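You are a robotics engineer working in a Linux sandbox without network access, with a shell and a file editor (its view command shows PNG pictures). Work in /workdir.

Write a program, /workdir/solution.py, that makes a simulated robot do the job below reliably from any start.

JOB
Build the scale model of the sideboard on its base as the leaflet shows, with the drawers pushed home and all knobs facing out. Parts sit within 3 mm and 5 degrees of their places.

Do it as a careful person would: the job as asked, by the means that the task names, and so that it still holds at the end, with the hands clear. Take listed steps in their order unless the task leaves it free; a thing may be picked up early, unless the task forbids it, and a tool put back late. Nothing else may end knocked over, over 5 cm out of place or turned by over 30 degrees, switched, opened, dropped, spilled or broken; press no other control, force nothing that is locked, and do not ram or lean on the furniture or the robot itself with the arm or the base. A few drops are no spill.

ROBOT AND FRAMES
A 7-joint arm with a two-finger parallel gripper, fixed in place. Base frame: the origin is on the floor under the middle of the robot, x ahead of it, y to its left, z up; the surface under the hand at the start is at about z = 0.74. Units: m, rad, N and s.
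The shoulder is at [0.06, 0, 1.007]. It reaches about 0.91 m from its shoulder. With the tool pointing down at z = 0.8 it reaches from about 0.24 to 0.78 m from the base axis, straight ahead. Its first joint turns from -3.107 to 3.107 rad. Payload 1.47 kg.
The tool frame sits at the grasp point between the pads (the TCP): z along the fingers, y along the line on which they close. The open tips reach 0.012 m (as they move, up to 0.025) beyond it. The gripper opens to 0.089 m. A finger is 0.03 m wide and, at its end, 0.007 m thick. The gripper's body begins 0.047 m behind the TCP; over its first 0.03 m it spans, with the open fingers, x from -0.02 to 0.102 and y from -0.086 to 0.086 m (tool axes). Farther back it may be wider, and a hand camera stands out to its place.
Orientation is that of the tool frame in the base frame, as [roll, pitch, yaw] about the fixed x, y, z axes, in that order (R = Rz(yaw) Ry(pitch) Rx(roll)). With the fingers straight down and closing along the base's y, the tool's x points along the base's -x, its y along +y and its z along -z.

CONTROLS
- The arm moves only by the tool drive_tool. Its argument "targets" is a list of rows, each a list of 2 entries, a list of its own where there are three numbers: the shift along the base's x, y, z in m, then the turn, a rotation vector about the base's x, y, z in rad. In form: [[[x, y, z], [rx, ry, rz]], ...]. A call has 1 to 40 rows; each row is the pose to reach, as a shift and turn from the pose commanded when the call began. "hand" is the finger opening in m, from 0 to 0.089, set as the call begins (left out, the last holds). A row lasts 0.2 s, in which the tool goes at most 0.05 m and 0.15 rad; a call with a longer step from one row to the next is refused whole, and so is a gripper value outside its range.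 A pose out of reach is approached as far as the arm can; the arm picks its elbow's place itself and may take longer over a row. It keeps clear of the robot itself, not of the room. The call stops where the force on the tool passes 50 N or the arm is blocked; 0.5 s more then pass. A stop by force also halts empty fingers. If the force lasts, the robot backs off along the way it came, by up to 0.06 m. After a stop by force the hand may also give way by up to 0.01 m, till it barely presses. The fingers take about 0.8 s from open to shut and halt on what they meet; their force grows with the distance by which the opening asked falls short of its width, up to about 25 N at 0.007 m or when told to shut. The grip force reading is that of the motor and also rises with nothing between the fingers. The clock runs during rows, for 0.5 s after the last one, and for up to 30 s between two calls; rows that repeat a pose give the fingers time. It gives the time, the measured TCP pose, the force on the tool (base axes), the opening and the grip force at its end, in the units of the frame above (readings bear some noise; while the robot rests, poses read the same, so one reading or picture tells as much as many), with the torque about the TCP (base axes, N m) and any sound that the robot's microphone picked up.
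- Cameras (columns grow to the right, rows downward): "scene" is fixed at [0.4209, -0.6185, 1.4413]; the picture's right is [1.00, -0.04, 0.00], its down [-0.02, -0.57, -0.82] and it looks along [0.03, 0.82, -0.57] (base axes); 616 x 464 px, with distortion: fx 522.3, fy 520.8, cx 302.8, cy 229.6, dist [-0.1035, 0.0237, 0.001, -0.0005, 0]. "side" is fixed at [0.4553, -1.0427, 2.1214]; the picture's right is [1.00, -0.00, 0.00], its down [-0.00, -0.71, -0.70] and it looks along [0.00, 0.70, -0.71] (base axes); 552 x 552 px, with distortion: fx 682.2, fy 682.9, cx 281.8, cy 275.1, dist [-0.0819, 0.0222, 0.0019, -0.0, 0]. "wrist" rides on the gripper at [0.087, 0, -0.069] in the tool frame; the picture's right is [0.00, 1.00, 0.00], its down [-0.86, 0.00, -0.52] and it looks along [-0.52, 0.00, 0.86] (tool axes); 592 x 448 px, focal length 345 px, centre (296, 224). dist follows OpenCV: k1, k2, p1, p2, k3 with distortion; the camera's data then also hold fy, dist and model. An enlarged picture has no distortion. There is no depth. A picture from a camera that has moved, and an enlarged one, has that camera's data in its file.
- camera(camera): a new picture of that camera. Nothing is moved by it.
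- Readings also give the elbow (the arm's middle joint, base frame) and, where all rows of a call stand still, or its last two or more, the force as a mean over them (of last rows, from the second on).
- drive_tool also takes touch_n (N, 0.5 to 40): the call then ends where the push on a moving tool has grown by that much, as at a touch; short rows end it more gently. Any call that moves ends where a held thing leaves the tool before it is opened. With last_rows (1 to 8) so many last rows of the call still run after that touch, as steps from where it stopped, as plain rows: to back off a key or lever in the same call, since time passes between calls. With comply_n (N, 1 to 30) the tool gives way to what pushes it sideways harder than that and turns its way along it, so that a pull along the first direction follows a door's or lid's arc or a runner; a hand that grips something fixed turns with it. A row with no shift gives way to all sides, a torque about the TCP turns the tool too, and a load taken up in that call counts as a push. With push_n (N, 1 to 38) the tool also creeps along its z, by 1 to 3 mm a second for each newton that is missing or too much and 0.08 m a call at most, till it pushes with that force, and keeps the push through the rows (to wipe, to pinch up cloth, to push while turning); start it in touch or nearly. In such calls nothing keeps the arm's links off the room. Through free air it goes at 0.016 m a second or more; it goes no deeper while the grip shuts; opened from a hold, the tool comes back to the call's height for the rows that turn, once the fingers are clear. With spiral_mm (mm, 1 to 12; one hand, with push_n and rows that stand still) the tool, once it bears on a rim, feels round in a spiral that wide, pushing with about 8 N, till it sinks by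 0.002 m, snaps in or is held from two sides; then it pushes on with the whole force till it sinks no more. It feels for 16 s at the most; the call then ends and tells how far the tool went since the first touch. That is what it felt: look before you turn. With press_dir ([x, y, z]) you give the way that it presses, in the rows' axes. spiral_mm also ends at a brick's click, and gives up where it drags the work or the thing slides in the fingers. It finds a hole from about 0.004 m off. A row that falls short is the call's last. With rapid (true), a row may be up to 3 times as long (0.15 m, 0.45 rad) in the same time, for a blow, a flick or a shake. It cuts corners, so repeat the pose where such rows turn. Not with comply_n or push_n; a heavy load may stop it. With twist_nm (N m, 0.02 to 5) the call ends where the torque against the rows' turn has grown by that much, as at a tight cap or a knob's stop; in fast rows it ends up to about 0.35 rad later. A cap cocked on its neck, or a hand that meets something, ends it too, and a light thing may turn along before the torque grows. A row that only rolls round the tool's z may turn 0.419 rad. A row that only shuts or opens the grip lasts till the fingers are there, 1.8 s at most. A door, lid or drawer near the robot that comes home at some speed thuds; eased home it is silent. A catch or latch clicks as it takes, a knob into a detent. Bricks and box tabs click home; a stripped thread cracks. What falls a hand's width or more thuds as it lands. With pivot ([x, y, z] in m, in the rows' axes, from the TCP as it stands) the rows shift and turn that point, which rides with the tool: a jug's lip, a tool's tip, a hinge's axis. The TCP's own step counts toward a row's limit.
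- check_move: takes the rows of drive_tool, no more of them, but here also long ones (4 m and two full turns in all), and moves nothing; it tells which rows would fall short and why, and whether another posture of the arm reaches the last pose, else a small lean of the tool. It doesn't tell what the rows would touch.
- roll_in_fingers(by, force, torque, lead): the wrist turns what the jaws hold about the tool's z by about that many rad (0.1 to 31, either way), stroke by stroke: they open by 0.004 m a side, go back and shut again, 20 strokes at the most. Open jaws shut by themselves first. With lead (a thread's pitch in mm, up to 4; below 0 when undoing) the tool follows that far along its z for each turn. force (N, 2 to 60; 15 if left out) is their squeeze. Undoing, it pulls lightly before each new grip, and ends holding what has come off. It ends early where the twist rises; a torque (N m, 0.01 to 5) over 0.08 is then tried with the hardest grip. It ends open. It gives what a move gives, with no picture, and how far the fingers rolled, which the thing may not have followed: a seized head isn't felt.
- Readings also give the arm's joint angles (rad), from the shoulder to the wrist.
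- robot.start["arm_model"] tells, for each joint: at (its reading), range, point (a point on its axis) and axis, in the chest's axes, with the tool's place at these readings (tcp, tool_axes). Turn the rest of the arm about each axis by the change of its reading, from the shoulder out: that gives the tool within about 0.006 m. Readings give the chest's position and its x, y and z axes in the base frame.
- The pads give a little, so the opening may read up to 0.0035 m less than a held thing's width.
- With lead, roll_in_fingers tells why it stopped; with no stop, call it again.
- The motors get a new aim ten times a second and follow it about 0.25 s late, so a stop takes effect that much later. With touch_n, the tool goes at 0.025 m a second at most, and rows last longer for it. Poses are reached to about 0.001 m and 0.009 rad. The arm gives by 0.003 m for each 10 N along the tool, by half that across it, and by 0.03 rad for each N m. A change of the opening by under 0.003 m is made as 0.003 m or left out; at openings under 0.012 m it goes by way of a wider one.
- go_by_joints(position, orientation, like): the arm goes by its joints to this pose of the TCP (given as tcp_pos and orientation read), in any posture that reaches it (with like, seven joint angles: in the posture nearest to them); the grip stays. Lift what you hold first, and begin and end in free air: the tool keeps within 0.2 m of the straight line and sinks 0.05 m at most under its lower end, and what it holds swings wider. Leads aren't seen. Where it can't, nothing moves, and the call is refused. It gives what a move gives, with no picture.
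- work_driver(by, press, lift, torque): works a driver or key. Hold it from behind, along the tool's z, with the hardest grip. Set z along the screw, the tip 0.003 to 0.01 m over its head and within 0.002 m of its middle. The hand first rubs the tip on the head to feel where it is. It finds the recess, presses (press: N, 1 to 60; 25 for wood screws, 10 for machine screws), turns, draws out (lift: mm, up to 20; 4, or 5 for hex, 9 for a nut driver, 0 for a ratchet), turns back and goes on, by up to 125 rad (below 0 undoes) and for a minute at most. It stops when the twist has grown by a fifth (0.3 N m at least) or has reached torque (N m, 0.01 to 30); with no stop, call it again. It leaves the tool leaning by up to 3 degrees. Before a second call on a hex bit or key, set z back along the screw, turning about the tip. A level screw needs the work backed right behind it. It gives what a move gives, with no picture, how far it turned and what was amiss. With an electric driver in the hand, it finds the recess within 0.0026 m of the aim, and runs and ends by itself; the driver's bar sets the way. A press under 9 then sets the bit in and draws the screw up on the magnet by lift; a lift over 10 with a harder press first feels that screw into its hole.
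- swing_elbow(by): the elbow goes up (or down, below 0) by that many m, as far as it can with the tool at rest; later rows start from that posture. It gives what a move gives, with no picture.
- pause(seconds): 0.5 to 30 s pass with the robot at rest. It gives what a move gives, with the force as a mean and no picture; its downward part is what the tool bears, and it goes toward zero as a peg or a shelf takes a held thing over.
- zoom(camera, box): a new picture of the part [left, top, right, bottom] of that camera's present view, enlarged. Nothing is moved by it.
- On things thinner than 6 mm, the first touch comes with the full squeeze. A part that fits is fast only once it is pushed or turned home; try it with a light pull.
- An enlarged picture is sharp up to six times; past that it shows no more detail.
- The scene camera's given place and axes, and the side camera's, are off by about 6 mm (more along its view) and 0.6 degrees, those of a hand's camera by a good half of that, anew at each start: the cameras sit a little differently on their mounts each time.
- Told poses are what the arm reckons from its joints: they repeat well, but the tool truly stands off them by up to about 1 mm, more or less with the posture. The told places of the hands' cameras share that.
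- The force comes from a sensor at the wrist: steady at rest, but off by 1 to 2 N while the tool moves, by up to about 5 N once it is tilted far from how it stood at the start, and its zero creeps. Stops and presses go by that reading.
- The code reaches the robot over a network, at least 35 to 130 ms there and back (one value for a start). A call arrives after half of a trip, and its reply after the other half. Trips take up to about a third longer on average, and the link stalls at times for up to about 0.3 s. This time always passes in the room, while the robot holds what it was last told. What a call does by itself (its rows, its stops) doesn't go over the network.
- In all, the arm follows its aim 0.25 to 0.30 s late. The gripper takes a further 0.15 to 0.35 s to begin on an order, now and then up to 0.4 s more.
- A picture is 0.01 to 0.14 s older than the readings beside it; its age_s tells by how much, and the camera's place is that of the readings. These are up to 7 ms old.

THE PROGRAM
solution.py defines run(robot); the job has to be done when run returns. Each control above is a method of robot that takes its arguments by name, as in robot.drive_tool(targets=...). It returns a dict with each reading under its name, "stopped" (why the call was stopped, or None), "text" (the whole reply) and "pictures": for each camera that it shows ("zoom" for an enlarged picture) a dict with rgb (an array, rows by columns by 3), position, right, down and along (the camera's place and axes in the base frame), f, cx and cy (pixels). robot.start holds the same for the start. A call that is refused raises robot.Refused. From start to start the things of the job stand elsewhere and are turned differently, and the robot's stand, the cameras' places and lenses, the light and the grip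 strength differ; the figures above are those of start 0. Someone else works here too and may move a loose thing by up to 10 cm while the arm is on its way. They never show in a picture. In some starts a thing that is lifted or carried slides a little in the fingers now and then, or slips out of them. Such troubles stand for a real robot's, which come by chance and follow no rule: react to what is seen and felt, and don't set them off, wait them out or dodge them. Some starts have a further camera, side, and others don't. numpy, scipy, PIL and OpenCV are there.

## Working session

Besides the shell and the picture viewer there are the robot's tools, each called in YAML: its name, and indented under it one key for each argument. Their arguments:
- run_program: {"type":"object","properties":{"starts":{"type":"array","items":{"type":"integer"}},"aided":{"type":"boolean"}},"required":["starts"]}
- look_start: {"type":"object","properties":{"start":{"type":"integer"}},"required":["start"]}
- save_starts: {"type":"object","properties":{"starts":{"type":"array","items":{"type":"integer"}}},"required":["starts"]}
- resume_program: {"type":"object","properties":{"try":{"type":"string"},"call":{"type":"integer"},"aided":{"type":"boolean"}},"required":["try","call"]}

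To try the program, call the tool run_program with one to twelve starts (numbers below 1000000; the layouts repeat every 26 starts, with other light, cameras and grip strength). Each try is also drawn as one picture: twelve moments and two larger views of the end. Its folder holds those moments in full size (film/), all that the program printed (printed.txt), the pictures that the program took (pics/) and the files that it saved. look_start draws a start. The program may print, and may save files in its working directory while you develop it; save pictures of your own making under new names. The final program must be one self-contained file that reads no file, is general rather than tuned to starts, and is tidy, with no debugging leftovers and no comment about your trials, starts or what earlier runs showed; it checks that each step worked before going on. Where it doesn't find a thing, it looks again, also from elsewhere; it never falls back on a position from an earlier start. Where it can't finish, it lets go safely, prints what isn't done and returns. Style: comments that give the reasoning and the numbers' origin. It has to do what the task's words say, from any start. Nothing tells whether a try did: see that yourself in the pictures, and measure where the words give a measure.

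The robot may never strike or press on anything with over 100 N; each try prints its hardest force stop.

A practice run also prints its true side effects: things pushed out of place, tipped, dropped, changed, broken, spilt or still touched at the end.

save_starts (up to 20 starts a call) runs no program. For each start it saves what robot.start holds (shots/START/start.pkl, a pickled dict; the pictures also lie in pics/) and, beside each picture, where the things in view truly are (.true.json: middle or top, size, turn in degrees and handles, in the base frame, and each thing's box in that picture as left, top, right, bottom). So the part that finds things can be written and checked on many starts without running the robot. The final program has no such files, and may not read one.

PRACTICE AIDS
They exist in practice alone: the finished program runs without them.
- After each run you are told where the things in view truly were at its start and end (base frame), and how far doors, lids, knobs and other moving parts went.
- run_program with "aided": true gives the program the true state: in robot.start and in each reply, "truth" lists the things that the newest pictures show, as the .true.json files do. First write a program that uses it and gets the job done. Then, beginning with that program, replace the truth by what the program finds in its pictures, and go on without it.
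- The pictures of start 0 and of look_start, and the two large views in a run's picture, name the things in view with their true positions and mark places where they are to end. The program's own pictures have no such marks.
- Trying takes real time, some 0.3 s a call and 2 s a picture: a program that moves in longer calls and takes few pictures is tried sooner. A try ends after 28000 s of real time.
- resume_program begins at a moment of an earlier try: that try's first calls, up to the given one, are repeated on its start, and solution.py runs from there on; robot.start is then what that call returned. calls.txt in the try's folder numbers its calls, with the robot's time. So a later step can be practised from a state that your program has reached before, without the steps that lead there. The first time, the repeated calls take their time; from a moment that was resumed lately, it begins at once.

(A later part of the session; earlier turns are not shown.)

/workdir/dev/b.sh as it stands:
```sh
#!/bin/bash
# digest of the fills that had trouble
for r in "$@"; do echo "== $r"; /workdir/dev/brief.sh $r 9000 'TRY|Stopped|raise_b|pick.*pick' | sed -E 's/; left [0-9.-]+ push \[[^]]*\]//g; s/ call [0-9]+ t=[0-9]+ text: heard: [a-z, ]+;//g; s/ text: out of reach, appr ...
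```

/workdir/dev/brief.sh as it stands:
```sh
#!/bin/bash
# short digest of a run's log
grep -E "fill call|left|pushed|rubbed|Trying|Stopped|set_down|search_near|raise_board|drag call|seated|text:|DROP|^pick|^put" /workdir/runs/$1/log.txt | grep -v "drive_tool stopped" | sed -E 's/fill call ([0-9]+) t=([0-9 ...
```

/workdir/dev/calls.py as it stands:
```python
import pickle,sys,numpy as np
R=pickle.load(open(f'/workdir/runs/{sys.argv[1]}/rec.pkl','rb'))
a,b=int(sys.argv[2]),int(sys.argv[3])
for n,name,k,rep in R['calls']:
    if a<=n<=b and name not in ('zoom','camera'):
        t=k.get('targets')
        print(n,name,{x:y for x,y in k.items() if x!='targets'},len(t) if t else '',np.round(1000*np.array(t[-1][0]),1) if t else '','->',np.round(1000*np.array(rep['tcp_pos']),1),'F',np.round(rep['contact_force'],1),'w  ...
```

run_program:
  starts: [112,104,105,106,107,108,109,110,111,113,114,116]

```text
start 112: the program ran to its end; ended at 942 s after 606 calls; force stops 0; side effects: none; picture: runs/035_start112/film.png
truly, at the start (base frame, m): model end middle [0.089, 0.427, 0.8], turned -39.0 degrees; model divider middle [0.054, 0.455, 0.8], turned -39.0 degrees; model divider middle [0.126, 0.398, 0.8], turned -39.0 degrees; model divider middle [0.197, 0.34, 0.8], turned -39.0 degrees; model end middle [0.162, 0.369, 0.8], turned 141.0 degrees; wide model shelf middle [0.218, 0.552, 0.761], turned -17.0 degrees; wide model backboard middle [0.711, 0.104, 0.793], turned -50.0 degrees; narrow model shelf middle [0.322, 0.52, 0.761], turned -17.0 degrees; narrow model backboard middle [0.653, 0.055, 0.793], turned -50.0 degrees; narrow model shelf middle [0.349, 0.612, 0.761], turned -17.0 degrees; narrow model backboard middle [0.682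, 0.079, 0.793], turned -50.0 degrees; wide model shelf middle [0.245, 0.644, 0.761], turned -17.0 degrees; wide model backboard middle [0.74, 0.129, 0.793], turned -50.0 degrees; model drawer middle [0.838, -0.148, 0.76], turned -49.0 degrees; model drawer middle [0.654, -0.128, 0.76], turned -53.0 degrees; model drawer middle [0.919, 0.13, 0.76], turned -98.0 degrees
truly, at the end (base frame, m): model end middle [0.363, 0.394, 0.817], turned -45.0 degrees; model divider middle [0.536, 0.222, 0.817], turned -45.0 degrees; model divider middle [0.485, 0.273, 0.817], turned -45.0 degrees; model divider middle [0.434, 0.324, 0.817], turned -45.0 degrees; model end middle [0.606, 0.151, 0.817], turned 135.0 degrees; wide model shelf middle [0.398, 0.36, 0.817], turned -45.0 degrees; wide model backboard middle [0.597, 0.21, 0.817], turned 135.0 degrees; narrow model shelf middle [0.459, 0.299, 0.817], turned -45.0 degrees; narrow model backboard middle [0.535, 0.272, 0.817], turned 135.0 degrees; narrow model shelf middle [0.51, 0.247, 0.817], turned -45.0 degrees; narrow model backboard middle [0.484, 0.323, 0.817], turned 135.0 degrees; wide model shelf middle [0.572, 0.186, 0.817], turned -45.0 degrees; wide model backboard middle [0.422, 0.384, 0.817], turned 135.0 degrees; model drawer middle [0.505, 0.241, 0.792], turned -46.0 degrees; model drawer middle [0.454, 0.292, 0.792], turned -45.0 degrees; model drawer middle [0.454, 0.292, 0.84], turned -45.0 degrees
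The sideboard is built.
end t=942 cpu=111

start 104: the program ran to its end; ended at 862 s after 576 calls; force stops 0; side effects: none; picture: runs/035_start104/film.png
truly, at the start (base frame, m): model end middle [-0.001, 0.512, 0.8], turned -50.0 degrees; model divider middle [-0.03, 0.547, 0.8], turned -50.0 degrees; model divider middle [0.029, 0.476, 0.8], turned -50.0 degrees; model divider middle [0.089, 0.406, 0.8], turned -50.0 degrees; model end middle [0.059, 0.441, 0.8], turned 130.0 degrees; wide model shelf middle [0.105, 0.662, 0.761], turned -65.0 degrees; wide model backboard middle [0.622, 0.127, 0.793], turned -47.0 degrees; narrow model shelf middle [0.151, 0.563, 0.761], turned -65.0 degrees; narrow model backboard middle [0.566, 0.076, 0.793], turned -47.0 degrees; narrow model shelf middle [0.238, 0.603, 0.761], turned -65.0 degrees; narrow model backboard middle [0.594, 0.101, 0.793], turned -47.0 degrees; wide model shelf middle [0.192, 0.702, 0.761], turned -65.0 degrees; wide model backboard middle [0.65, 0.153, 0.793], turned -47.0 degrees; model drawer middle [0.705, -0.038, 0.76], turned -101.0 degrees; model drawer middle [0.824, 0.173, 0.76], turned 14.0 degrees; model drawer middle [0.609, 0.307, 0.76], turned 51.0 degrees
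truly, at the end (base frame, m): model end middle [0.292, 0.465, 0.817], turned -45.0 degrees; model divider middle [0.363, 0.394, 0.817], turned -45.0 degrees; model divider middle [0.414, 0.343, 0.817], turned -45.0 degrees; model divider middle [0.465, 0.292, 0.817], turned -45.0 degrees; model end middle [0.535, 0.221, 0.817], turned 135.0 degrees; wide model shelf middle [0.327, 0.431, 0.817], turned -45.0 degrees; wide model backboard middle [0.526, 0.28, 0.817], turned 135.0 degrees; narrow model shelf middle [0.389, 0.369, 0.817], turned -45.0 degrees; narrow model backboard middle [0.464, 0.342, 0.817], turned 135.0 degrees; narrow model shelf middle [0.439, 0.318, 0.817], turned -45.0 degrees; narrow model backboard middle [0.414, 0.393, 0.817], turned 135.0 degrees; wide model shelf middle [0.501, 0.256, 0.817], turned -45.0 degrees; wide model backboard middle [0.352, 0.455, 0.817], turned 135.0 degrees; model drawer middle [0.433, 0.312, 0.792], turned -45.0 degrees; model drawer middle [0.382, 0.363, 0.84], turned -45.0 degrees; model drawer middle [0.382, 0.363, 0.792], turned -44.0 degrees
The sideboard is built.
end t=862 cpu=108

start 105: the program ran to its end; ended at 831 s after 541 calls; force stops 0; side effects: none; picture: runs/035_start105/film.png
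truly, at the start (base frame, m): model end middle [0.015, 0.581, 0.8], turned -41.0 degrees; model divider middle [-0.02, 0.611, 0.8], turned -41.0 degrees; model divider middle [0.05, 0.55, 0.8], turned -41.0 degrees; model divider middle [0.119, 0.49, 0.8], turned -41.0 degrees; model end middle [0.085, 0.52, 0.8], turned 139.0 degrees; wide model shelf middle [0.156, 0.706, 0.761], turned -39.0 degrees; wide model backboard middle [0.637, 0.251, 0.793], turned -37.0 degrees; narrow model shelf middle [0.241, 0.638, 0.761], turned -39.0 degrees; narrow model backboard middle [0.591, 0.19, 0.793], turned -37.0 degrees; narrow model shelf middle [0.301, 0.713, 0.761], turned -39.0 degrees; narrow model backboard middle [0.614, 0.22, 0.793], turned -37.0 degrees; wide model shelf middle [0.216, 0.781, 0.761], turned -39.0 degrees; wide model backboard middle [0.659, 0.281, 0.793], turned -37.0 degrees; model drawer middle [0.684, 0.084, 0.76], turned 51.0 degrees; model drawer middle [0.74, 0.34, 0.76], turned -37.0 degrees; model drawer middle [0.844, 0.137, 0.76], turned -44.0 degrees
truly, at the end (base frame, m): model end middle [0.292, 0.536, 0.817], turned -45.0 degrees; model divider middle [0.465, 0.363, 0.817], turned 135.0 degrees; model divider middle [0.414, 0.414, 0.817], turned -45.0 degrees; model divider middle [0.363, 0.465, 0.817], turned -45.0 degrees; model end middle [0.536, 0.292, 0.817], turned 135.0 degrees; wide model shelf middle [0.327, 0.501, 0.817], turned -45.0 degrees; wide model backboard middle [0.352, 0.526, 0.817], turned -45.0 degrees; narrow model shelf middle [0.389, 0.44, 0.817], turned -45.0 degrees; narrow model backboard middle [0.413, 0.465, 0.817], turned -45.0 degrees; narrow model shelf middle [0.44, 0.389, 0.817], turned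 -45.0 degrees; narrow model backboard middle [0.464, 0.413, 0.817], turned -46.0 degrees; wide model shelf middle [0.501, 0.327, 0.817], turned -45.0 degrees; wide model backboard middle [0.526, 0.352, 0.817], turned -45.0 degrees; model drawer middle [0.383, 0.434, 0.792], turned -45.0 degrees; model drawer middle [0.434, 0.383, 0.792], turned -45.0 degrees; model drawer middle [0.383, 0.434, 0.84], turned -45.0 degrees
The sideboard is built.
end t=830 cpu=101

start 106: the program ran to its end; ended at 926 s after 590 calls; force stops 0; side effects: none; picture: runs/035_start106/film.png
truly, at the start (base frame, m): model end middle [0.07, 0.483, 0.8], turned -36.0 degrees; model divider middle [0.034, 0.51, 0.8], turned -36.0 degrees; model divider middle [0.108, 0.456, 0.8], turned -36.0 degrees; model divider middle [0.182, 0.401, 0.8], turned -36.0 degrees; model end middle [0.145, 0.428, 0.8], turned 144.0 degrees; wide model shelf middle [0.21, 0.569, 0.761], turned -36.0 degrees; wide model backboard middle [0.655, 0.113, 0.793], turned -45.0 degrees; narrow model shelf middle [0.298, 0.505, 0.761], turned -36.0 degrees; narrow model backboard middle [0.602, 0.06, 0.793], turned -45.0 degrees; narrow model shelf middle [0.355, 0.582, 0.761], turned -36.0 degrees; narrow model backboard middle [0.628, 0.087, 0.793], turned -45.0 degrees; wide model shelf middle [0.267, 0.647, 0.761], turned -36.0 degrees; wide model backboard middle [0.682, 0.14, 0.793], turned -45.0 degrees; model drawer middle [0.642, -0.103, 0.76], turned 52.0 degrees; model drawer middle [0.763, 0.189, 0.76], turned -164.0 degrees; model drawer middle [0.766, -0.031, 0.76], turned -100.0 degrees
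truly, at the end (base frame, m): model end middle [0.328, 0.43, 0.817], turned -45.0 degrees; model divider middle [0.5, 0.257, 0.817], turned -45.0 degrees; model divider middle [0.449, 0.308, 0.817], turned -45.0 degrees; model divider middle [0.398, 0.359, 0.817], turned -45.0 degrees; model end middle [0.571, 0.186, 0.817], turned 135.0 degrees; wide model shelf middle [0.363, 0.395, 0.817], turned -45.0 degrees; wide model backboard middle [0.387, 0.42, 0.817], turned -45.0 degrees; narrow model shelf middle [0.475, 0.283, 0.817], turned 135.0 degrees; narrow model backboard middle [0.449, 0.358, 0.817], turned -45.0 degrees; narrow model shelf middle [0.424, 0.334, 0.817], turned -45.0 degrees; narrow model backboard middle [0.499, 0.307, 0.817], turned -45.0 degrees; wide model shelf middle [0.536, 0.221, 0.817], turned -45.0 degrees; wide model backboard middle [0.561, 0.246, 0.817], turned -45.0 degrees; model drawer middle [0.418, 0.328, 0.792], turned -45.0 degrees; model drawer middle [0.418, 0.328, 0.84], turned -45.0 degrees; model drawer middle [0.469, 0.277, 0.792], turned -45.0 degrees
The sideboard is built.
end t=926 cpu=141

start 107: the program ran to its end; ended at 839 s after 560 calls; force stops 0; side effects: none; picture: runs/035_start107/film.png
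truly, at the start (base frame, m): model end middle [0.366, 0.269, 0.8], turned -88.0 degrees; model divider middle [0.365, 0.314, 0.8], turned -88.0 degrees; model divider middle [0.367, 0.222, 0.8], turned -88.0 degrees; model divider middle [0.37, 0.13, 0.8], turned -88.0 degrees; model end middle [0.369, 0.176, 0.8], turned 92.0 degrees; wide model shelf middle [0.554, 0.325, 0.761], turned -113.0 degrees; wide model backboard middle [0.448, -0.39, 0.793], turned -90.0 degrees; narrow model shelf middle [0.511, 0.225, 0.761], turned -113.0 degrees; narrow model backboard middle [0.372, -0.39, 0.793], turned -90.0 degrees; narrow model shelf middle [0.6, 0.188, 0.761], turned -113.0 degrees; narrow model backboard middle [0.41, -0.39, 0.793], turned -90.0 degrees; wide model shelf middle [0.642, 0.288, 0.761], turned -113.0 degrees; wide model backboard middle [0.486, -0.391, 0.793], turned -90.0 degrees; model drawer middle [0.59, -0.358, 0.76], turned 113.0 degrees; model drawer middle [0.442, -0.566, 0.76], turned 73.0 degrees; model drawer middle [0.678, -0.521, 0.76], turned 150.0 degrees
truly, at the end (base frame, m): model end middle [0.486, 0.072, 0.817], turned -90.0 degrees; model divider middle [0.486, -0.172, 0.817], turned -90.0 degrees; model divider middle [0.486, -0.1, 0.817], turned -90.0 degrees; model divider middle [0.486, -0.028, 0.817], turned -90.0 degrees; model end middle [0.485, -0.272, 0.817], turned 90.0 degrees; wide model shelf middle [0.486, 0.023, 0.817], turned -90.0 degrees; wide model backboard middle [0.52, 0.023, 0.817], turned -90.0 degrees; narrow model shelf middle [0.486, -0.064, 0.817], turned -90.0 degrees; narrow model backboard middle [0.521, -0.064, 0.817], turned -90.0 degrees; narrow model shelf middle [0.486, -0.136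, 0.817], turned -90.0 degrees; narrow model backboard middle [0.521, -0.136, 0.817], turned -90.0 degrees; wide model shelf middle [0.486, -0.223, 0.817], turned -90.0 degrees; wide model backboard middle [0.521, -0.223, 0.817], turned -90.0 degrees; model drawer middle [0.477, -0.064, 0.792], turned -90.0 degrees; model drawer middle [0.477, -0.136, 0.792], turned -90.0 degrees; model drawer middle [0.477, -0.064, 0.84], turned -90.0 degrees
The sideboard is built.
end t=839 cpu=107

start 108: the program ran to its end; ended at 888 s after 579 calls; force stops 0; side effects: none; picture: runs/035_start108/film.png
truly, at the start (base frame, m): model end middle [0.127, 0.43, 0.8], turned -40.0 degrees; model divider middle [0.092, 0.459, 0.8], turned -40.0 degrees; model divider middle [0.163, 0.4, 0.8], turned -40.0 degrees; model divider middle [0.233, 0.341, 0.8], turned -40.0 degrees; model end middle [0.198, 0.37, 0.8], turned 140.0 degrees; wide model shelf middle [0.263, 0.561, 0.761], turned -38.0 degrees; wide model backboard middle [0.723, 0.036, 0.793], turned -42.0 degrees; narrow model shelf middle [0.349, 0.494, 0.761], turned -38.0 degrees; narrow model backboard middle [0.672, -0.021, 0.793], turned -42.0 degrees; narrow model shelf middle [0.408, 0.57, 0.761], turned -38.0 degrees; narrow model backboard middle [0.698, 0.007, 0.793], turned -42.0 degrees; wide model shelf middle [0.323, 0.637, 0.761], turned -38.0 degrees; wide model backboard middle [0.748, 0.064, 0.793], turned -42.0 degrees; model drawer middle [0.845, -0.051, 0.76], turned 55.0 degrees; model drawer middle [0.713, -0.213, 0.76], turned -38.0 degrees; model drawer middle [0.755, 0.207, 0.76], turned 167.0 degrees
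truly, at the end (base frame, m): model end middle [0.399, 0.359, 0.817], turned -45.0 degrees; model divider middle [0.571, 0.186, 0.817], turned -45.0 degrees; model divider middle [0.52, 0.237, 0.817], turned -45.0 degrees; model divider middle [0.469, 0.288, 0.817], turned -45.0 degrees; model end middle [0.642, 0.115, 0.817], turned 135.0 degrees; wide model shelf middle [0.433, 0.324, 0.817], turned -45.0 degrees; wide model backboard middle [0.458, 0.349, 0.817], turned -45.0 degrees; narrow model shelf middle [0.495, 0.263, 0.817], turned -45.0 degrees; narrow model backboard middle [0.52, 0.287, 0.817], turned -45.0 degrees; narrow model shelf middle [0.546, 0.212, 0.817], turned -45.0 degrees; narrow model backboard middle [0.571, 0.236, 0.817], turned -45.0 degrees; wide model shelf middle [0.607, 0.151, 0.817], turned -45.0 degrees; wide model backboard middle [0.632, 0.175, 0.817], turned -45.0 degrees; model drawer middle [0.489, 0.257, 0.84], turned -45.0 degrees; model drawer middle [0.489, 0.257, 0.792], turned -45.0 degrees; model drawer middle [0.54, 0.206, 0.792], turned -45.0 degrees
The sideboard is built.
end t=888 cpu=158

start 109: the program ran to its end; ended at 851 s after 559 calls; force stops 0; side effects: none; picture: runs/035_start109/film.png
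truly, at the start (base frame, m): model end middle [0.353, 0.428, 0.8], turned -82.0 degrees; model divider middle [0.347, 0.473, 0.8], turned -82.0 degrees; model divider middle [0.359, 0.382, 0.8], turned -82.0 degrees; model divider middle [0.371, 0.291, 0.8], turned -82.0 degrees; model end middle [0.365, 0.336, 0.8], turned 98.0 degrees; wide model shelf middle [0.48, 0.398, 0.761], turned -93.0 degrees; wide model backboard middle [0.425, -0.283, 0.793], turned -79.0 degrees; narrow model shelf middle [0.475, 0.289, 0.761], turned -93.0 degrees; narrow model backboard middle [0.351, -0.298, 0.793], turned -79.0 degrees; narrow model shelf middle [0.571, 0.285, 0.761], turned -93.0 degrees; narrow model backboard middle [0.388, -0.291, 0.793], turned -79.0 degrees; wide model shelf middle [0.576, 0.394, 0.761], turned -93.0 degrees; wide model backboard middle [0.463, -0.276, 0.793], turned -79.0 degrees; model drawer middle [0.53, -0.424, 0.76], turned -94.0 degrees; model drawer middle [0.694, -0.338, 0.76], turned 175.0 degrees; model drawer middle [0.324, -0.47, 0.76], turned 15.0 degrees
truly, at the end (base frame, m): model end middle [0.485, -0.172, 0.817], turned 90.0 degrees; model divider middle [0.485, -0.072, 0.817], turned 90.0 degrees; model divider middle [0.485, 0.0, 0.817], turned -90.0 degrees; model divider middle [0.485, 0.072, 0.817], turned -90.0 degrees; model end middle [0.486, 0.172, 0.817], turned -90.0 degrees; wide model shelf middle [0.486, 0.124, 0.817], turned -90.0 degrees; wide model backboard middle [0.521, 0.123, 0.817], turned -90.0 degrees; narrow model shelf middle [0.486, 0.036, 0.817], turned -90.0 degrees; narrow model backboard middle [0.521, 0.036, 0.817], turned -90.0 degrees; narrow model shelf middle [0.485, -0.036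, 0.817], turned -90.0 degrees; narrow model backboard middle [0.52, -0.036, 0.817], turned -90.0 degrees; wide model shelf middle [0.485, -0.122, 0.817], turned -90.0 degrees; wide model backboard middle [0.52, -0.123, 0.817], turned -90.0 degrees; model drawer middle [0.477, 0.036, 0.792], turned -90.0 degrees; model drawer middle [0.477, -0.036, 0.792], turned -90.0 degrees; model drawer middle [0.477, 0.036, 0.84], turned -90.0 degrees
The sideboard is built.
end t=851 cpu=106

start 110: the program ran to its end; ended at 849 s after 559 calls; force stops 0; side effects: none; picture: runs/035_start110/film.png
truly, at the start (base frame, m): model end middle [0.023, 0.517, 0.8], turned -38.0 degrees; model divider middle [-0.013, 0.545, 0.8], turned -38.0 degrees; model divider middle [0.059, 0.488, 0.8], turned -38.0 degrees; model divider middle [0.131, 0.431, 0.8], turned -38.0 degrees; model end middle [0.096, 0.46, 0.8], turned 142.0 degrees; wide model shelf middle [0.145, 0.632, 0.761], turned -50.0 degrees; wide model backboard middle [0.619, 0.16, 0.793], turned -49.0 degrees; narrow model shelf middle [0.216, 0.548, 0.761], turned -50.0 degrees; narrow model backboard middle [0.562, 0.109, 0.793], turned -49.0 degrees; narrow model shelf middle [0.289, 0.61, 0.761], turned -50.0 degrees; narrow model backboard middle [0.59, 0.134, 0.793], turned -49.0 degrees; wide model shelf middle [0.219, 0.694, 0.761], turned -50.0 degrees; wide model backboard middle [0.647, 0.185, 0.793], turned -49.0 degrees; model drawer middle [0.904, 0.144, 0.76], turned -4.0 degrees; model drawer middle [0.501, -0.045, 0.76], turned 61.0 degrees; model drawer middle [0.601, 0.334, 0.76], turned -132.0 degrees
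truly, at the end (base frame, m): model end middle [0.292, 0.465, 0.817], turned -45.0 degrees; model divider middle [0.465, 0.292, 0.817], turned -45.0 degrees; model divider middle [0.414, 0.343, 0.817], turned -45.0 degrees; model divider middle [0.363, 0.394, 0.817], turned -45.0 degrees; model end middle [0.536, 0.221, 0.817], turned 135.0 degrees; wide model shelf middle [0.327, 0.43, 0.817], turned -45.0 degrees; wide model backboard middle [0.526, 0.281, 0.817], turned 135.0 degrees; narrow model shelf middle [0.389, 0.369, 0.817], turned -45.0 degrees; narrow model backboard middle [0.464, 0.343, 0.817], turned 135.0 degrees; narrow model shelf middle [0.44, 0.318, 0.817], turned -45.0 degrees; narrow model backboard middle [0.414, 0.394, 0.817], turned 135.0 degrees; wide model shelf middle [0.501, 0.256, 0.817], turned -45.0 degrees; wide model backboard middle [0.352, 0.455, 0.817], turned 135.0 degrees; model drawer middle [0.383, 0.363, 0.84], turned -45.0 degrees; model drawer middle [0.434, 0.311, 0.792], turned -45.0 degrees; model drawer middle [0.383, 0.363, 0.792], turned -45.0 degrees
The sideboard is built.
end t=849 cpu=102

start 111: the program ran to its end; ended at 1810 s after 945 calls; force stops 0; side effects: none; picture: runs/035_start111/film.png
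truly, at the start (base frame, m): model end middle [0.121, 0.438, 0.8], turned -50.0 degrees; model divider middle [0.092, 0.473, 0.8], turned -50.0 degrees; model divider middle [0.151, 0.402, 0.8], turned -50.0 degrees; model divider middle [0.21, 0.332, 0.8], turned -50.0 degrees; model end middle [0.181, 0.367, 0.8], turned 130.0 degrees; wide model shelf middle [0.268, 0.524, 0.761], turned -22.0 degrees; wide model backboard middle [0.712, 0.015, 0.793], turned -41.0 degrees; narrow model shelf middle [0.369, 0.484, 0.761], turned -22.0 degrees; narrow model backboard middle [0.663, -0.042, 0.793], turned -41.0 degrees; narrow model shelf middle [0.405, 0.572, 0.761], turned -22.0 degrees; narrow model backboard middle [0.687, -0.013, 0.793], turned -41.0 degrees; wide model shelf middle [0.304, 0.613, 0.761], turned -22.0 degrees; wide model backboard middle [0.737, 0.044, 0.793], turned -41.0 degrees; model drawer middle [0.744, -0.22, 0.76], turned -116.0 degrees; model drawer middle [0.824, -0.09, 0.76], turned -50.0 degrees; model drawer middle [0.879, 0.041, 0.76], turned 85.0 degrees
truly, at the end (base frame, m): model end middle [0.398, 0.359, 0.817], turned -45.0 degrees; model divider middle [0.469, 0.288, 0.817], turned -45.0 degrees; model divider middle [0.52, 0.237, 0.817], turned -45.0 degrees; model divider middle [0.571, 0.186, 0.817], turned -45.0 degrees; model end middle [0.642, 0.115, 0.817], turned 135.0 degrees; wide model shelf middle [0.434, 0.324, 0.775], turned -45.0 degrees; wide model backboard middle [0.458, 0.349, 0.817], turned -45.0 degrees; narrow model shelf middle [0.495, 0.263, 0.817], turned -45.0 degrees; narrow model backboard middle [0.52, 0.287, 0.817], turned -45.0 degrees; narrow model shelf middle [0.546, 0.212,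 0.817], turned -45.0 degrees; narrow model backboard middle [0.571, 0.236, 0.817], turned -45.0 degrees; wide model shelf middle [0.607, 0.15, 0.817], turned -45.0 degrees; wide model backboard middle [0.632, 0.175, 0.817], turned -45.0 degrees; model drawer middle [0.489, 0.257, 0.792], turned -45.0 degrees; model drawer middle [0.539, 0.206, 0.792], turned -44.0 degrees; model drawer middle [0.488, 0.256, 0.84], turned -44.0 degrees
Stopped: the top plank is lost. Not in place: top plank.
end t=1810 cpu=634

start 113: the program ran to its end; ended at 834 s after 544 calls; force stops 0; side effects: none; picture: runs/035_start113/film.png
truly, at the start (base frame, m): model end middle [0.036, 0.49, 0.8], turned -39.0 degrees; model divider middle [0.001, 0.519, 0.8], turned -39.0 degrees; model divider middle [0.072, 0.461, 0.8], turned -39.0 degrees; model divider middle [0.143, 0.402, 0.8], turned -39.0 degrees; model end middle [0.108, 0.431, 0.8], turned 141.0 degrees; wide model shelf middle [0.097, 0.589, 0.761], turned -43.0 degrees; wide model backboard middle [0.608, 0.067, 0.793], turned -71.0 degrees; narrow model shelf middle [0.177, 0.514, 0.761], turned -43.0 degrees; narrow model backboard middle [0.536, 0.043, 0.793], turned -71.0 degrees; narrow model shelf middle [0.243, 0.584, 0.761], turned -43.0 degrees; narrow model backboard middle [0.572, 0.055, 0.793], turned -71.0 degrees; wide model shelf middle [0.163, 0.659, 0.761], turned -43.0 degrees; wide model backboard middle [0.644, 0.079, 0.793], turned -71.0 degrees; model drawer middle [0.706, -0.098, 0.76], turned -48.0 degrees; model drawer middle [0.724, 0.215, 0.76], turned 132.0 degrees; model drawer middle [0.842, 0.064, 0.76], turned -154.0 degrees
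truly, at the end (base frame, m): model end middle [0.292, 0.465, 0.817], turned -45.0 degrees; model divider middle [0.465, 0.292, 0.817], turned -45.0 degrees; model divider middle [0.414, 0.343, 0.817], turned -45.0 degrees; model divider middle [0.363, 0.394, 0.817], turned -45.0 degrees; model end middle [0.536, 0.222, 0.817], turned 135.0 degrees; wide model shelf middle [0.327, 0.431, 0.817], turned -45.0 degrees; wide model backboard middle [0.526, 0.281, 0.817], turned 135.0 degrees; narrow model shelf middle [0.389, 0.369, 0.817], turned -45.0 degrees; narrow model backboard middle [0.464, 0.343, 0.817], turned 135.0 degrees; narrow model shelf middle [0.44, 0.318, 0.817], turned -45.0 degrees; narrow model backboard middle [0.413, 0.394, 0.817], turned 135.0 degrees; wide model shelf middle [0.501, 0.256, 0.817], turned -45.0 degrees; wide model backboard middle [0.352, 0.455, 0.817], turned 135.0 degrees; model drawer middle [0.383, 0.363, 0.792], turned -45.0 degrees; model drawer middle [0.434, 0.311, 0.792], turned -45.0 degrees; model drawer middle [0.383, 0.363, 0.84], turned -45.0 degrees
The sideboard is built.
end t=834 cpu=101

start 114: the program ran to its end; ended at 1399 s after 649 calls; force stops 0; side effects: none; picture: runs/035_start114/film.png
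truly, at the start (base frame, m): model end middle [0.043, 0.585, 0.8], turned -61.0 degrees; model divider middle [0.021, 0.625, 0.8], turned -61.0 degrees; model divider middle [0.065, 0.545, 0.8], turned -61.0 degrees; model divider middle [0.11, 0.464, 0.8], turned -61.0 degrees; model end middle [0.088, 0.504, 0.8], turned 119.0 degrees; wide model shelf middle [0.118, 0.705, 0.761], turned -41.0 degrees; wide model backboard middle [0.613, 0.155, 0.793], turned -56.0 degrees; narrow model shelf middle [0.2, 0.633, 0.761], turned -41.0 degrees; narrow model backboard middle [0.55, 0.112, 0.793], turned -56.0 degrees; narrow model shelf middle [0.263, 0.705, 0.761], turned -41.0 degrees; narrow model backboard middle [0.582, 0.133, 0.793], turned -56.0 degrees; wide model shelf middle [0.181, 0.777, 0.761], turned -41.0 degrees; wide model backboard middle [0.644, 0.176, 0.793], turned -56.0 degrees; model drawer middle [0.698, -0.002, 0.76], turned 132.0 degrees; model drawer middle [0.79, 0.084, 0.76], turned 44.0 degrees; model drawer middle [0.801, 0.342, 0.76], turned -92.0 degrees
truly, at the end (base frame, m): model end middle [0.292, 0.536, 0.817], turned -45.0 degrees; model divider middle [0.363, 0.465, 0.817], turned -45.0 degrees; model divider middle [0.414, 0.414, 0.817], turned -45.0 degrees; model divider middle [0.465, 0.363, 0.817], turned -45.0 degrees; model end middle [0.535, 0.292, 0.817], turned 135.0 degrees; wide model shelf middle [0.327, 0.501, 0.817], turned -45.0 degrees; wide model backboard middle [0.525, 0.351, 0.817], turned 135.0 degrees; narrow model shelf middle [0.388, 0.44, 0.817], turned -45.0 degrees; narrow model backboard middle [0.464, 0.413, 0.817], turned 135.0 degrees; narrow model shelf middle [0.44, 0.388, 0.817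], turned -45.0 degrees; narrow model backboard middle [0.665, 0.06, 0.742], turned 44.0 degrees; wide model shelf middle [0.501, 0.326, 0.817], turned -45.0 degrees; wide model backboard middle [0.351, 0.526, 0.817], turned 135.0 degrees; model drawer middle [0.703, -0.006, 0.76], turned 132.0 degrees; model drawer middle [0.79, 0.084, 0.76], turned 44.0 degrees; model drawer middle [0.801, 0.342, 0.76], turned -92.0 degrees
Stopped: the fingers did not close on the narrow backboard. Not in place: narrow backboard
end t=1399 cpu=463

start 116: the program ran to its end; ended at 860 s after 579 calls; force stops 0; side effects: none; picture: runs/035_start116/film.png
truly, at the start (base frame, m): model end middle [0.122, 0.581, 0.8], turned -50.0 degrees; model divider middle [0.093, 0.616, 0.8], turned -50.0 degrees; model divider middle [0.152, 0.545, 0.8], turned -50.0 degrees; model divider middle [0.211, 0.475, 0.8], turned -50.0 degrees; model end middle [0.182, 0.51, 0.8], turned 130.0 degrees; wide model shelf middle [0.231, 0.617, 0.761], turned -45.0 degrees; wide model backboard middle [0.738, 0.161, 0.793], turned -33.0 degrees; narrow model shelf middle [0.308, 0.54, 0.761], turned -45.0 degrees; narrow model backboard middle [0.696, 0.098, 0.793], turned -33.0 degrees; narrow model shelf middle [0.376, 0.607, 0.761], turned -45.0 degrees; narrow model backboard middle [0.717, 0.13, 0.793], turned -33.0 degrees; wide model shelf middle [0.299, 0.684, 0.761], turned -45.0 degrees; wide model backboard middle [0.759, 0.193, 0.793], turned -33.0 degrees; model drawer middle [0.749, -0.089, 0.76], turned -56.0 degrees; model drawer middle [0.849, 0.022, 0.76], turned -153.0 degrees; model drawer middle [0.911, 0.199, 0.76], turned 22.0 degrees
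truly, at the end (base frame, m): model end middle [0.398, 0.5, 0.817], turned -45.0 degrees; model divider middle [0.469, 0.429, 0.817], turned -45.0 degrees; model divider middle [0.52, 0.378, 0.817], turned -45.0 degrees; model divider middle [0.571, 0.327, 0.817], turned -45.0 degrees; model end middle [0.642, 0.257, 0.817], turned 135.0 degrees; wide model shelf middle [0.434, 0.465, 0.817], turned -45.0 degrees; wide model backboard middle [0.458, 0.49, 0.817], turned -45.0 degrees; narrow model shelf middle [0.495, 0.404, 0.817], turned -45.0 degrees; narrow model backboard middle [0.52, 0.429, 0.817], turned -45.0 degrees; narrow model shelf middle [0.546, 0.353, 0.817], turned -45.0 degrees; narrow model backboard middle [0.571, 0.378, 0.817], turned -45.0 degrees; wide model shelf middle [0.607, 0.292, 0.817], turned -45.0 degrees; wide model backboard middle [0.632, 0.316, 0.817], turned -45.0 degrees; model drawer middle [0.489, 0.398, 0.792], turned -45.0 degrees; model drawer middle [0.54, 0.347, 0.792], turned -45.0 degrees; model drawer middle [0.489, 0.398, 0.84], turned -45.0 degrees
The sideboard is built.
end t=860 cpu=109
```

```bash
cd /workdir; W=1800 dev/b.sh $(cd runs; ls -d 035_*)
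```

```text
== 035_start104
== 035_start105
== 035_start106
[312] narrow backboard:;pick@314 tilt 0 c0.00 w 4 d 16;TRY: the part slipped out of the fingers.; found@149 602 59 792;pick@340 tilt 0 c0.00 w 4 d 16 left 0.4 short;seat 0.2 0.99/57;seat 0.2 1.00/116;seat 0.6 0.97/202
== 035_start107
== 035_start108
[380] drawer:;pick@383 tilt 0 c0.40 w 5 d 12;TRY: the fingers did not close on the drawer.; found@176 688 275 760;pick@409 tilt 0 c0.00 w 5 d 12 left 0.0 short; pushed 0.1 True;seat 0.3 0.89/43;seat 0.6 0.95/83;seat 0.3 0.90/206
[443] drawer:;pick@445 tilt 0 c1.40 w 58 d 25 left 0.6 short;pick@463 tilt 0 c0.00 w 5 d 12 left -2.0 short;seat 0.1 0.86/161
== 035_start109
== 035_start110
== 035_start111
[382] drawer:;pick@384 tilt 0 c0.90 w 5 d 12 left 0.5 short;pick@402 tilt 0 c0.00 w 5 d 12 left 0.0 short; pushed 2.1 True;seat 0.9 0.91/89; pushed 4.7 True;seat 0.6 0.93/87; pushed 0.1 True;seat 0.4 0.97/20;seat 0.7 0.97/136
[445] drawer:;pick@447 tilt 0 c2.00 w 58 d 25 left 0.0 short;pick@465 tilt 0 c0.00 w 5 d 12 left -2.0 short;seat 0.4 0.99/176
[596] top plank:;drag@600 top plank by [-32. -30. 0.] turn 0;TRY: the top plank is not where it was.; found@259 444 177 752;drag@633 top plank by [-32. -32. -0.] turn 0;TRY: the top plank is not where it was.; found@273 False; found@296 False; found@319 False; found@342 False
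[789] top plank:;TRY: the top plank is not where it was.; found@354 False; found@377 False; found@400 False; found@423 False;Stopped: the top plank is lost.
== 035_start112
[393] drawer:;pick@396 tilt 1 c0.90 w 5 d 12 left 0.2 short;pick@416 tilt 0 c0.00 w 5 d 12 left 0.0 short; pushed -0.5 True;seat 0.7 1.00/29;seat 0.5 0.94/85
[445] drawer:;pick@448 tilt 0 c3.25 w 3 d 15;put; call 454 t=719 joint 1; call 455 t=721 joint 1; left -0.2 short;pick@470 tilt 0 c0.00 w 5 d 12 left -2.0 short;seat 0.3 0.85/145
== 035_start113
== 035_start114
[314] narrow backboard:;pick@317 tilt 0 c0.00 w 4 d 16;put;TRY: the part slipped out of the fingers.; found@140 609 17 742;raise_board@343 flat True tilt 1;pick@347 tilt 91 c3.50 w 4 d 16;TRY: the fingers did not close on the narrow backboard.; found@151 615 21 742;raise_board@371 flat True tilt 0;pick@375 tilt 90 c3.50 w 4 d 16;TRY: the fingers did not close on the narrow backboard.; found@162 622 27 742;raise_board@399 flat True tilt 1;pick@403 tilt 91 c3.50 w 4 d 16;TRY: the fingers did not close on the narrow backboard.; found@173 625 29 742;raise_board@427 flat True tilt 0;pick@431 tilt 90 c2.00 w 4 d 16;TRY: the fingers did not close on the narrow backboard.; found@184 628 32 742;raise_board@455 flat True tilt 0;pick@459 tilt 90 c2.00 w 4 d 16;TRY: the fingers did not close on the narrow backboard.; found@195 636 38 742
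[507] narrow backboard:;raise_board@509 flat True tilt 0;pick@513 tilt 90 c2.00 w 4 d 16;TRY: the fingers did not close on the narrow backboard.; found@216 642 43 742;raise_board@536 flat True tilt 0;pick@540 tilt 90 c2.00 w 4 d 16;TRY: the fingers did not close on the narrow backboard.; found@227 649 48 742;raise_board@566 flat True tilt 1;pick@570 tilt 89 c2.90 w 4 d 16;TRY: the fingers did not close on the narrow backboard.; found@238 654 51 742;raise_board@594 flat True tilt 0;pick@598 tilt 90 c2.00 w 4 d 16;TRY: the fingers did not close on the narrow backboard.; found@249 658 55 742;raise_board@623 flat True tilt 0;pick@627 tilt 90 c2.00 w 4 d 16;TRY: the fingers did not close on the narrow backboard.; found@260 666 60 742;Stopped: the fingers did not close on the narrow backboard.
== 035_start116
[388] drawer:;pick@392 tilt 0 c0.90 w 5 d 12 left -0.6 short;pick@410 tilt 0 c0.00 w 5 d 12 left 0.0 short; pushed -0.1 True;seat 0.1 0.97/18;seat 0.5 0.93/148
[439] drawer:;pick@441 tilt 0 c3.25 w 3 d 15 left -0.4 short;pick@460 tilt 0 c0.00 w 5 d 12 left -2.0 short;seat 0.6 0.88/188
```

```bash
cd /workdir; grep -n -A26 "fill call 596" runs/035_start111/log.txt | cut -c1-200; dev/py dev/calls.py 035_start111 597 640; dev/brief.sh 035_start111 300 'shelf|plank' | cut -c1-300
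```

```text
563:fill call 596 t=910 cpu=104: ===== top plank lens (-0.2 1.2 8.1 | -0.2 -0.1 0.3)
564-    #382 come_over locate PLANK pics [255, 256] score 0.93 shown 44 d=(1.2 -0.7 -0.0 | 0.0 0.1 0.0)
565-drag call 600 t=922 cpu=109: top plank by [-32. -30.   0.] turn 0 tool [ 27. 409. 775. -73.   0.  -0.]
566-      call 602 t=925 drive_tool stopped: stopped in row 7: the force on the tool changed by as much as was asked; the commanded pose now lies on the row's line, as far along as the tool got F=[-0.
567-    #383 come_over locate PLANK pics [257, 258] score 0.45 shown 87 d=(-1.0 8.0 -0.0 | -0.0 0.0 4.0)
568-    #384 come_over locate PLANK pics [257, 258] score 0.47 shown 87 d=(-1.1 8.0 -0.3 | -0.3 0.1 4.1)
569-    #385 come_over locate PLANK pics [257, 258] score 0.66 shown 87 d=(-3.2 6.3 -0.2 | -0.0 -0.1 8.6)
570-Trying again: the top plank is not where it was.
571-find_again call 611 t=942 cpu=110: top plank at (391.2 157.5 745.5 | 0.0 0.0 -45.2) spot [391. 157. 746.]
572-    #386 recognise refine PLANK pics [266, 267, 268] score 0.21 shown 784 d=(-0.1 0.1 0.7 | 0.1 -0.2 -0.1)
573-  recognised [(0.21, 785, [391.0, 158.0, 746.0]), (0.94, 1445, [444.0, 177.0, 753.0]), (0.93, 1445, [444.0, 177.0, 753.0]), (0.93, 1445, [444.0, 177.0, 753.0])]
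574-  search_near pics [259, 260, 261, 262, 263, 264, 265, 266, 267, 268] True (444.5 177.4 752.6 | 158.0 -59.8 -4.6) cpu=153
575-    #387 come_over locate PLANK pics [269, 270] score 0.95 shown 213 d=(0.2 -0.0 -0.4 | 0.1 -0.0 -0.1)
576-drag call 633 t=1010 cpu=158: top plank by [-32. -32.  -0.] turn 0 tool [  25.  423.  787. -156.   14.    6.]
577-      call 635 t=1013 drive_tool stopped: stopped in row 7: the force on the tool changed by as much as was asked; the commanded pose now lies on the row's line, as far along as the tool got F=[-0
578-    #388 come_over locate PLANK pics [271, 272] score 0.24 shown 108 d=(-0.4 2.3 -0.0 | -0.0 -0.0 -4.1)
579-    #389 come_over locate PLANK pics [271, 272] score 0.24 shown 107 d=(-0.4 2.3 -0.1 | -0.0 -0.0 -4.1)
580-    #390 come_over locate PLANK pics [271, 272] score 0.39 shown 114 d=(7.3 -14.6 -0.2 | 0.1 -0.1 13.6)
581-Trying again: the top plank is not where it was.
582-find_again call 643 t=1030 cpu=161: top plank at (412.7 145.6 745.5 | -168.3 63.7 0.0) spot [413. 146. 746.]
583-    #391 recognise refine PLANK pics [280, 281, 282] score 0.17 shown 1293 d=(0.0 0.4 0.3 | 0.0 0.3 0.2)
584-  recognised [(0.17, 1293, [412.0, 145.0, 745.0]), (0.67, 660, [494.0, 58.0, 757.0]), (0.65, 687, [393.0, 158.0, 746.0]), (0.65, 686, [393.0, 158.0, 746.0])]
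585-  search_near pics [273, 274, 275, 276, 277, 278, 279, 280, 281, 282] False (412.7 145.6 745.5 | -168.3 63.7 0.0) cpu=206
586-unfold call 683 t=1110 cpu=206: q=[-0.2 -0.1 -0.9  1.6 -0.1  1.1  0.1]
587-    #392 recognise refine PLANK pics [293, 294, 295] score 0.28 shown 735 d=(0.6 0.6 -0.1 | 0.1 0.3 -0.4)
588-  recognised [(0.28, 736, [413.0, 145.0, 746.0]), (0.84, 417, [392.0, 159.0, 745.0]), (0.55, 753, [392.0, 159.0, 745.0])]
589-    #393 recognise refine PLANK pics [303, 304, 305] score 0.69 shown 740 d=(0.1 -0.4 -1.3 | -0.8 -0.1 0.1)
597 drive_tool {'hand': 0.0} 10 [  -5.6 -168.6  -45.3] -> [529.7  82.1 884.5] F [0.  0.2 1. ] w 0.0 g 22.4 
599 drive_tool {'hand': 0.0} 9 [-105.5  106.9  -69.8] -> [424.4 188.5 814.6] F [0.2 0.1 0.9] w 0.0 g 22.3 
601 drive_tool {} 2 [  0.2  -0.9 -34. ] -> [424.  187.5 780.5] F [-0.4 -0.1  0.7] w 0.0 g 23.2 
602 drive_tool {'touch_n': 4.0} 7 [ 0.  0. -9.] -> [424.8 188.1 775.3] F [-0.3  0.1  1.2] w 0.0 g 23.2 stopped in row 7: the force on the tool changed by
603 drive_tool {'push_n': 6.0, 'press_dir': [0, 0, -1]} 12 [-32.2 -30.5   0. ] -> [394.5 159.  775.2] F [1.7 2.9 6.3] w 0.0 g 23.0 
604 drive_tool {} 2 [ 0.  0. 25.] -> [392.1 157.3 797.7] F [-0.1  0.2  0.8] w 0.0 g 22.6 
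605 drive_tool {'hand': 0.0536} 25 [-97.6  98.   79.6] -> [294.3 255.2 877.4] F [-0.4  0.3  0.4] w 53.1 g 0.0 
606 drive_tool {'hand': 0.0536} 4 [-10.3   6.6   0. ] -> [284.6 262.3 877.5] F [0.1 0.  0.5] w 53.1 g 0.0 
608 drive_tool {'hand': 0.0536} 9 [ 107.5 -105.4  -67.5] -> [392.4 156.4 809.5] F [0.1 0.2 1.1] w 53.1 g 0.1 
611 drive_tool {} 4 [-0. -0. 40.] -> [392.  156.9 850.3] F [-0.1  0.6  0.5] w 53.1 g 0.1 
612 drive_tool {'hand': 0.089} 27 [ 25.8 -51.6 123.1] -> [418.1 105.2 973.2] F [-0.2  0.4  0.4] w 88.7 g 0.1 
613 drive_tool {'hand': 0.089} 6 [ 3.7 -9.4  0. ] -> [421.5  96.1 972.8] F [-0.1  0.3  0.6] w 88.7 g 0.1 
617 drive_tool {'hand': 0.089} 21 [-64.2  44.6   7.7] -> [357.1 140.2 980.5] F [0.5 0.1 0.6] w 88.7 g 0.1 
619 drive_tool {'hand': 0.089} 9 [96.3 46.  -7.9] -> [453.2 186.7 972.4] F [0.  0.3 0.6] w 88.7 g 0.0 
621 drive_tool {'hand': 0.089} 9 [-38.4  34.7   0.2] -> [415.  221.3 972.9] F [0.1 0.4 0.6] w 88.7 g 0.1 
623 drive_tool {'hand': 0.089} 9 [-52.   -2.6  -0.1] -> [363.3 218.6 972.9] F [-0.2  0.1  0.6] w 88.7 g 0.1 
625 drive_tool {'hand': 0.089} 9 [-35.3 -38.6  -0.3] -> [327.9 180.1 972.7] F [0.  0.3 0.4] w 88.7 g 0.0 
629 drive_tool {'hand': 0.0} 23 [ 21.  -68.4   0. ] -> [348.6 111.7 972.6] F [-0.5  0.4  0.6] w 0.0 g 20.1 
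630 drive_tool {'hand': 0.0} 23 [  4.9 -53.8 -78.3] -> [353.6  57.6 894.1] F [-0.2  0.2  0.7] w 0.0 g 20.2 
632 drive_tool {'hand': 0.0} 9 [ 99.1 113.2 -69.2] -> [452.9 171.4 825. ] F [-0.1  0.2  0.7] w 0.0 g 20.1 
634 drive_tool {} 2 [ -7.8   5.8 -32.8] -> [445.1 176.6 792.3] F [-0.3  0.4  1. ] w 0.0 g 20.6 
635 drive_tool {'touch_n': 4.0} 7 [ 0.  0. -9.] -> [445.1 176.6 785.8] F [-0.4  0.3  1.2] w 0.0 g 19.9 stopped in row 7: the force on the tool changed by
636 drive_tool {'push_n': 6.0, 'press_dir': [0, 0, -1]} 13 [-32.  -31.8  -0. ] -> [415.3 146.2 786.4] F [2.2 3.  6.9] w 0.0 g 20.4 
637 drive_tool {} 2 [ 0.  0. 25.] -> [413.1 144.8 808.5] F [-0.4  0.1  0.6] w 0.0 g 19.7 
638 drive_tool {'hand': 0.0536} 23 [ 94.2 -85.7  72.7] -> [507.5  59.3 882. ] F [0.1 0.5 0.3] w 53.1 g 0.0 
640 drive_tool {'hand': 0.0536} 9 [-95.4  87.5 -67.9] -> [411.8 146.8 813.7] F [0.3 0.4 0.5] w 53.1 g 0.0 
[165] wide shelf:;pick@167 tilt 0 cost 0.00 w 56 d 10;put; left 0.2 short;seat 0.2 0.93/63 proud 0.4
[187] wide shelf:;pick@189 tilt 0 cost 0.00 w 56 d 10;put; left 2.0 short; left 2.0 push [-0.5 1.1 -3.1]; left 2.1 short; left 2.1 push [-0.6 1.2 -3.2]; left 0.6 short;seat 0.3 0.95/70 proud 0.4
[215] narrow shelf:;pick@217 tilt 0 cost 0.00 w 56 d 10;put; left 0.3 short;seat 0.3 0.96/40 proud 0.5;seat 0.4 0.97/108 proud 0.6
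[242] narrow shelf:;pick@245 tilt 0 cost 0.00 w 56 d 10;put; left 0.1 short;seat 0.4 0.91/51 proud 0.4
[570] top plank:;pick@575 tilt 0 cost 0.00 w 42 d 9;put; left -3.5 short;seat 0.4 0.88/194 proud 0.6
[596] top plank:;drag@600 top plank by [-32. -30. 0.] turn 0;TRY: the top plank is not where it was.; found@259 True 444.5 177.4 752.6 ;drag@633 top plank by [-32. -32. -0.] turn 0;TRY: the top plank is not where it was.; found@273 False 412.7 145.6 745.5 ; found@296 False 392.1 158.6 746.8 ; found@
[789] top plank:;TRY: the top plank is not where it was.; found@354 False 392.2 158.8 747.1 ; found@377 False 392.1 158.5 746.0 ; found@400 False 392.4 158.5 747.4 ; found@423 False 392.4 158.5 747.4 ;Stopped: the top plank is lost. Not in place: top plank.;
```

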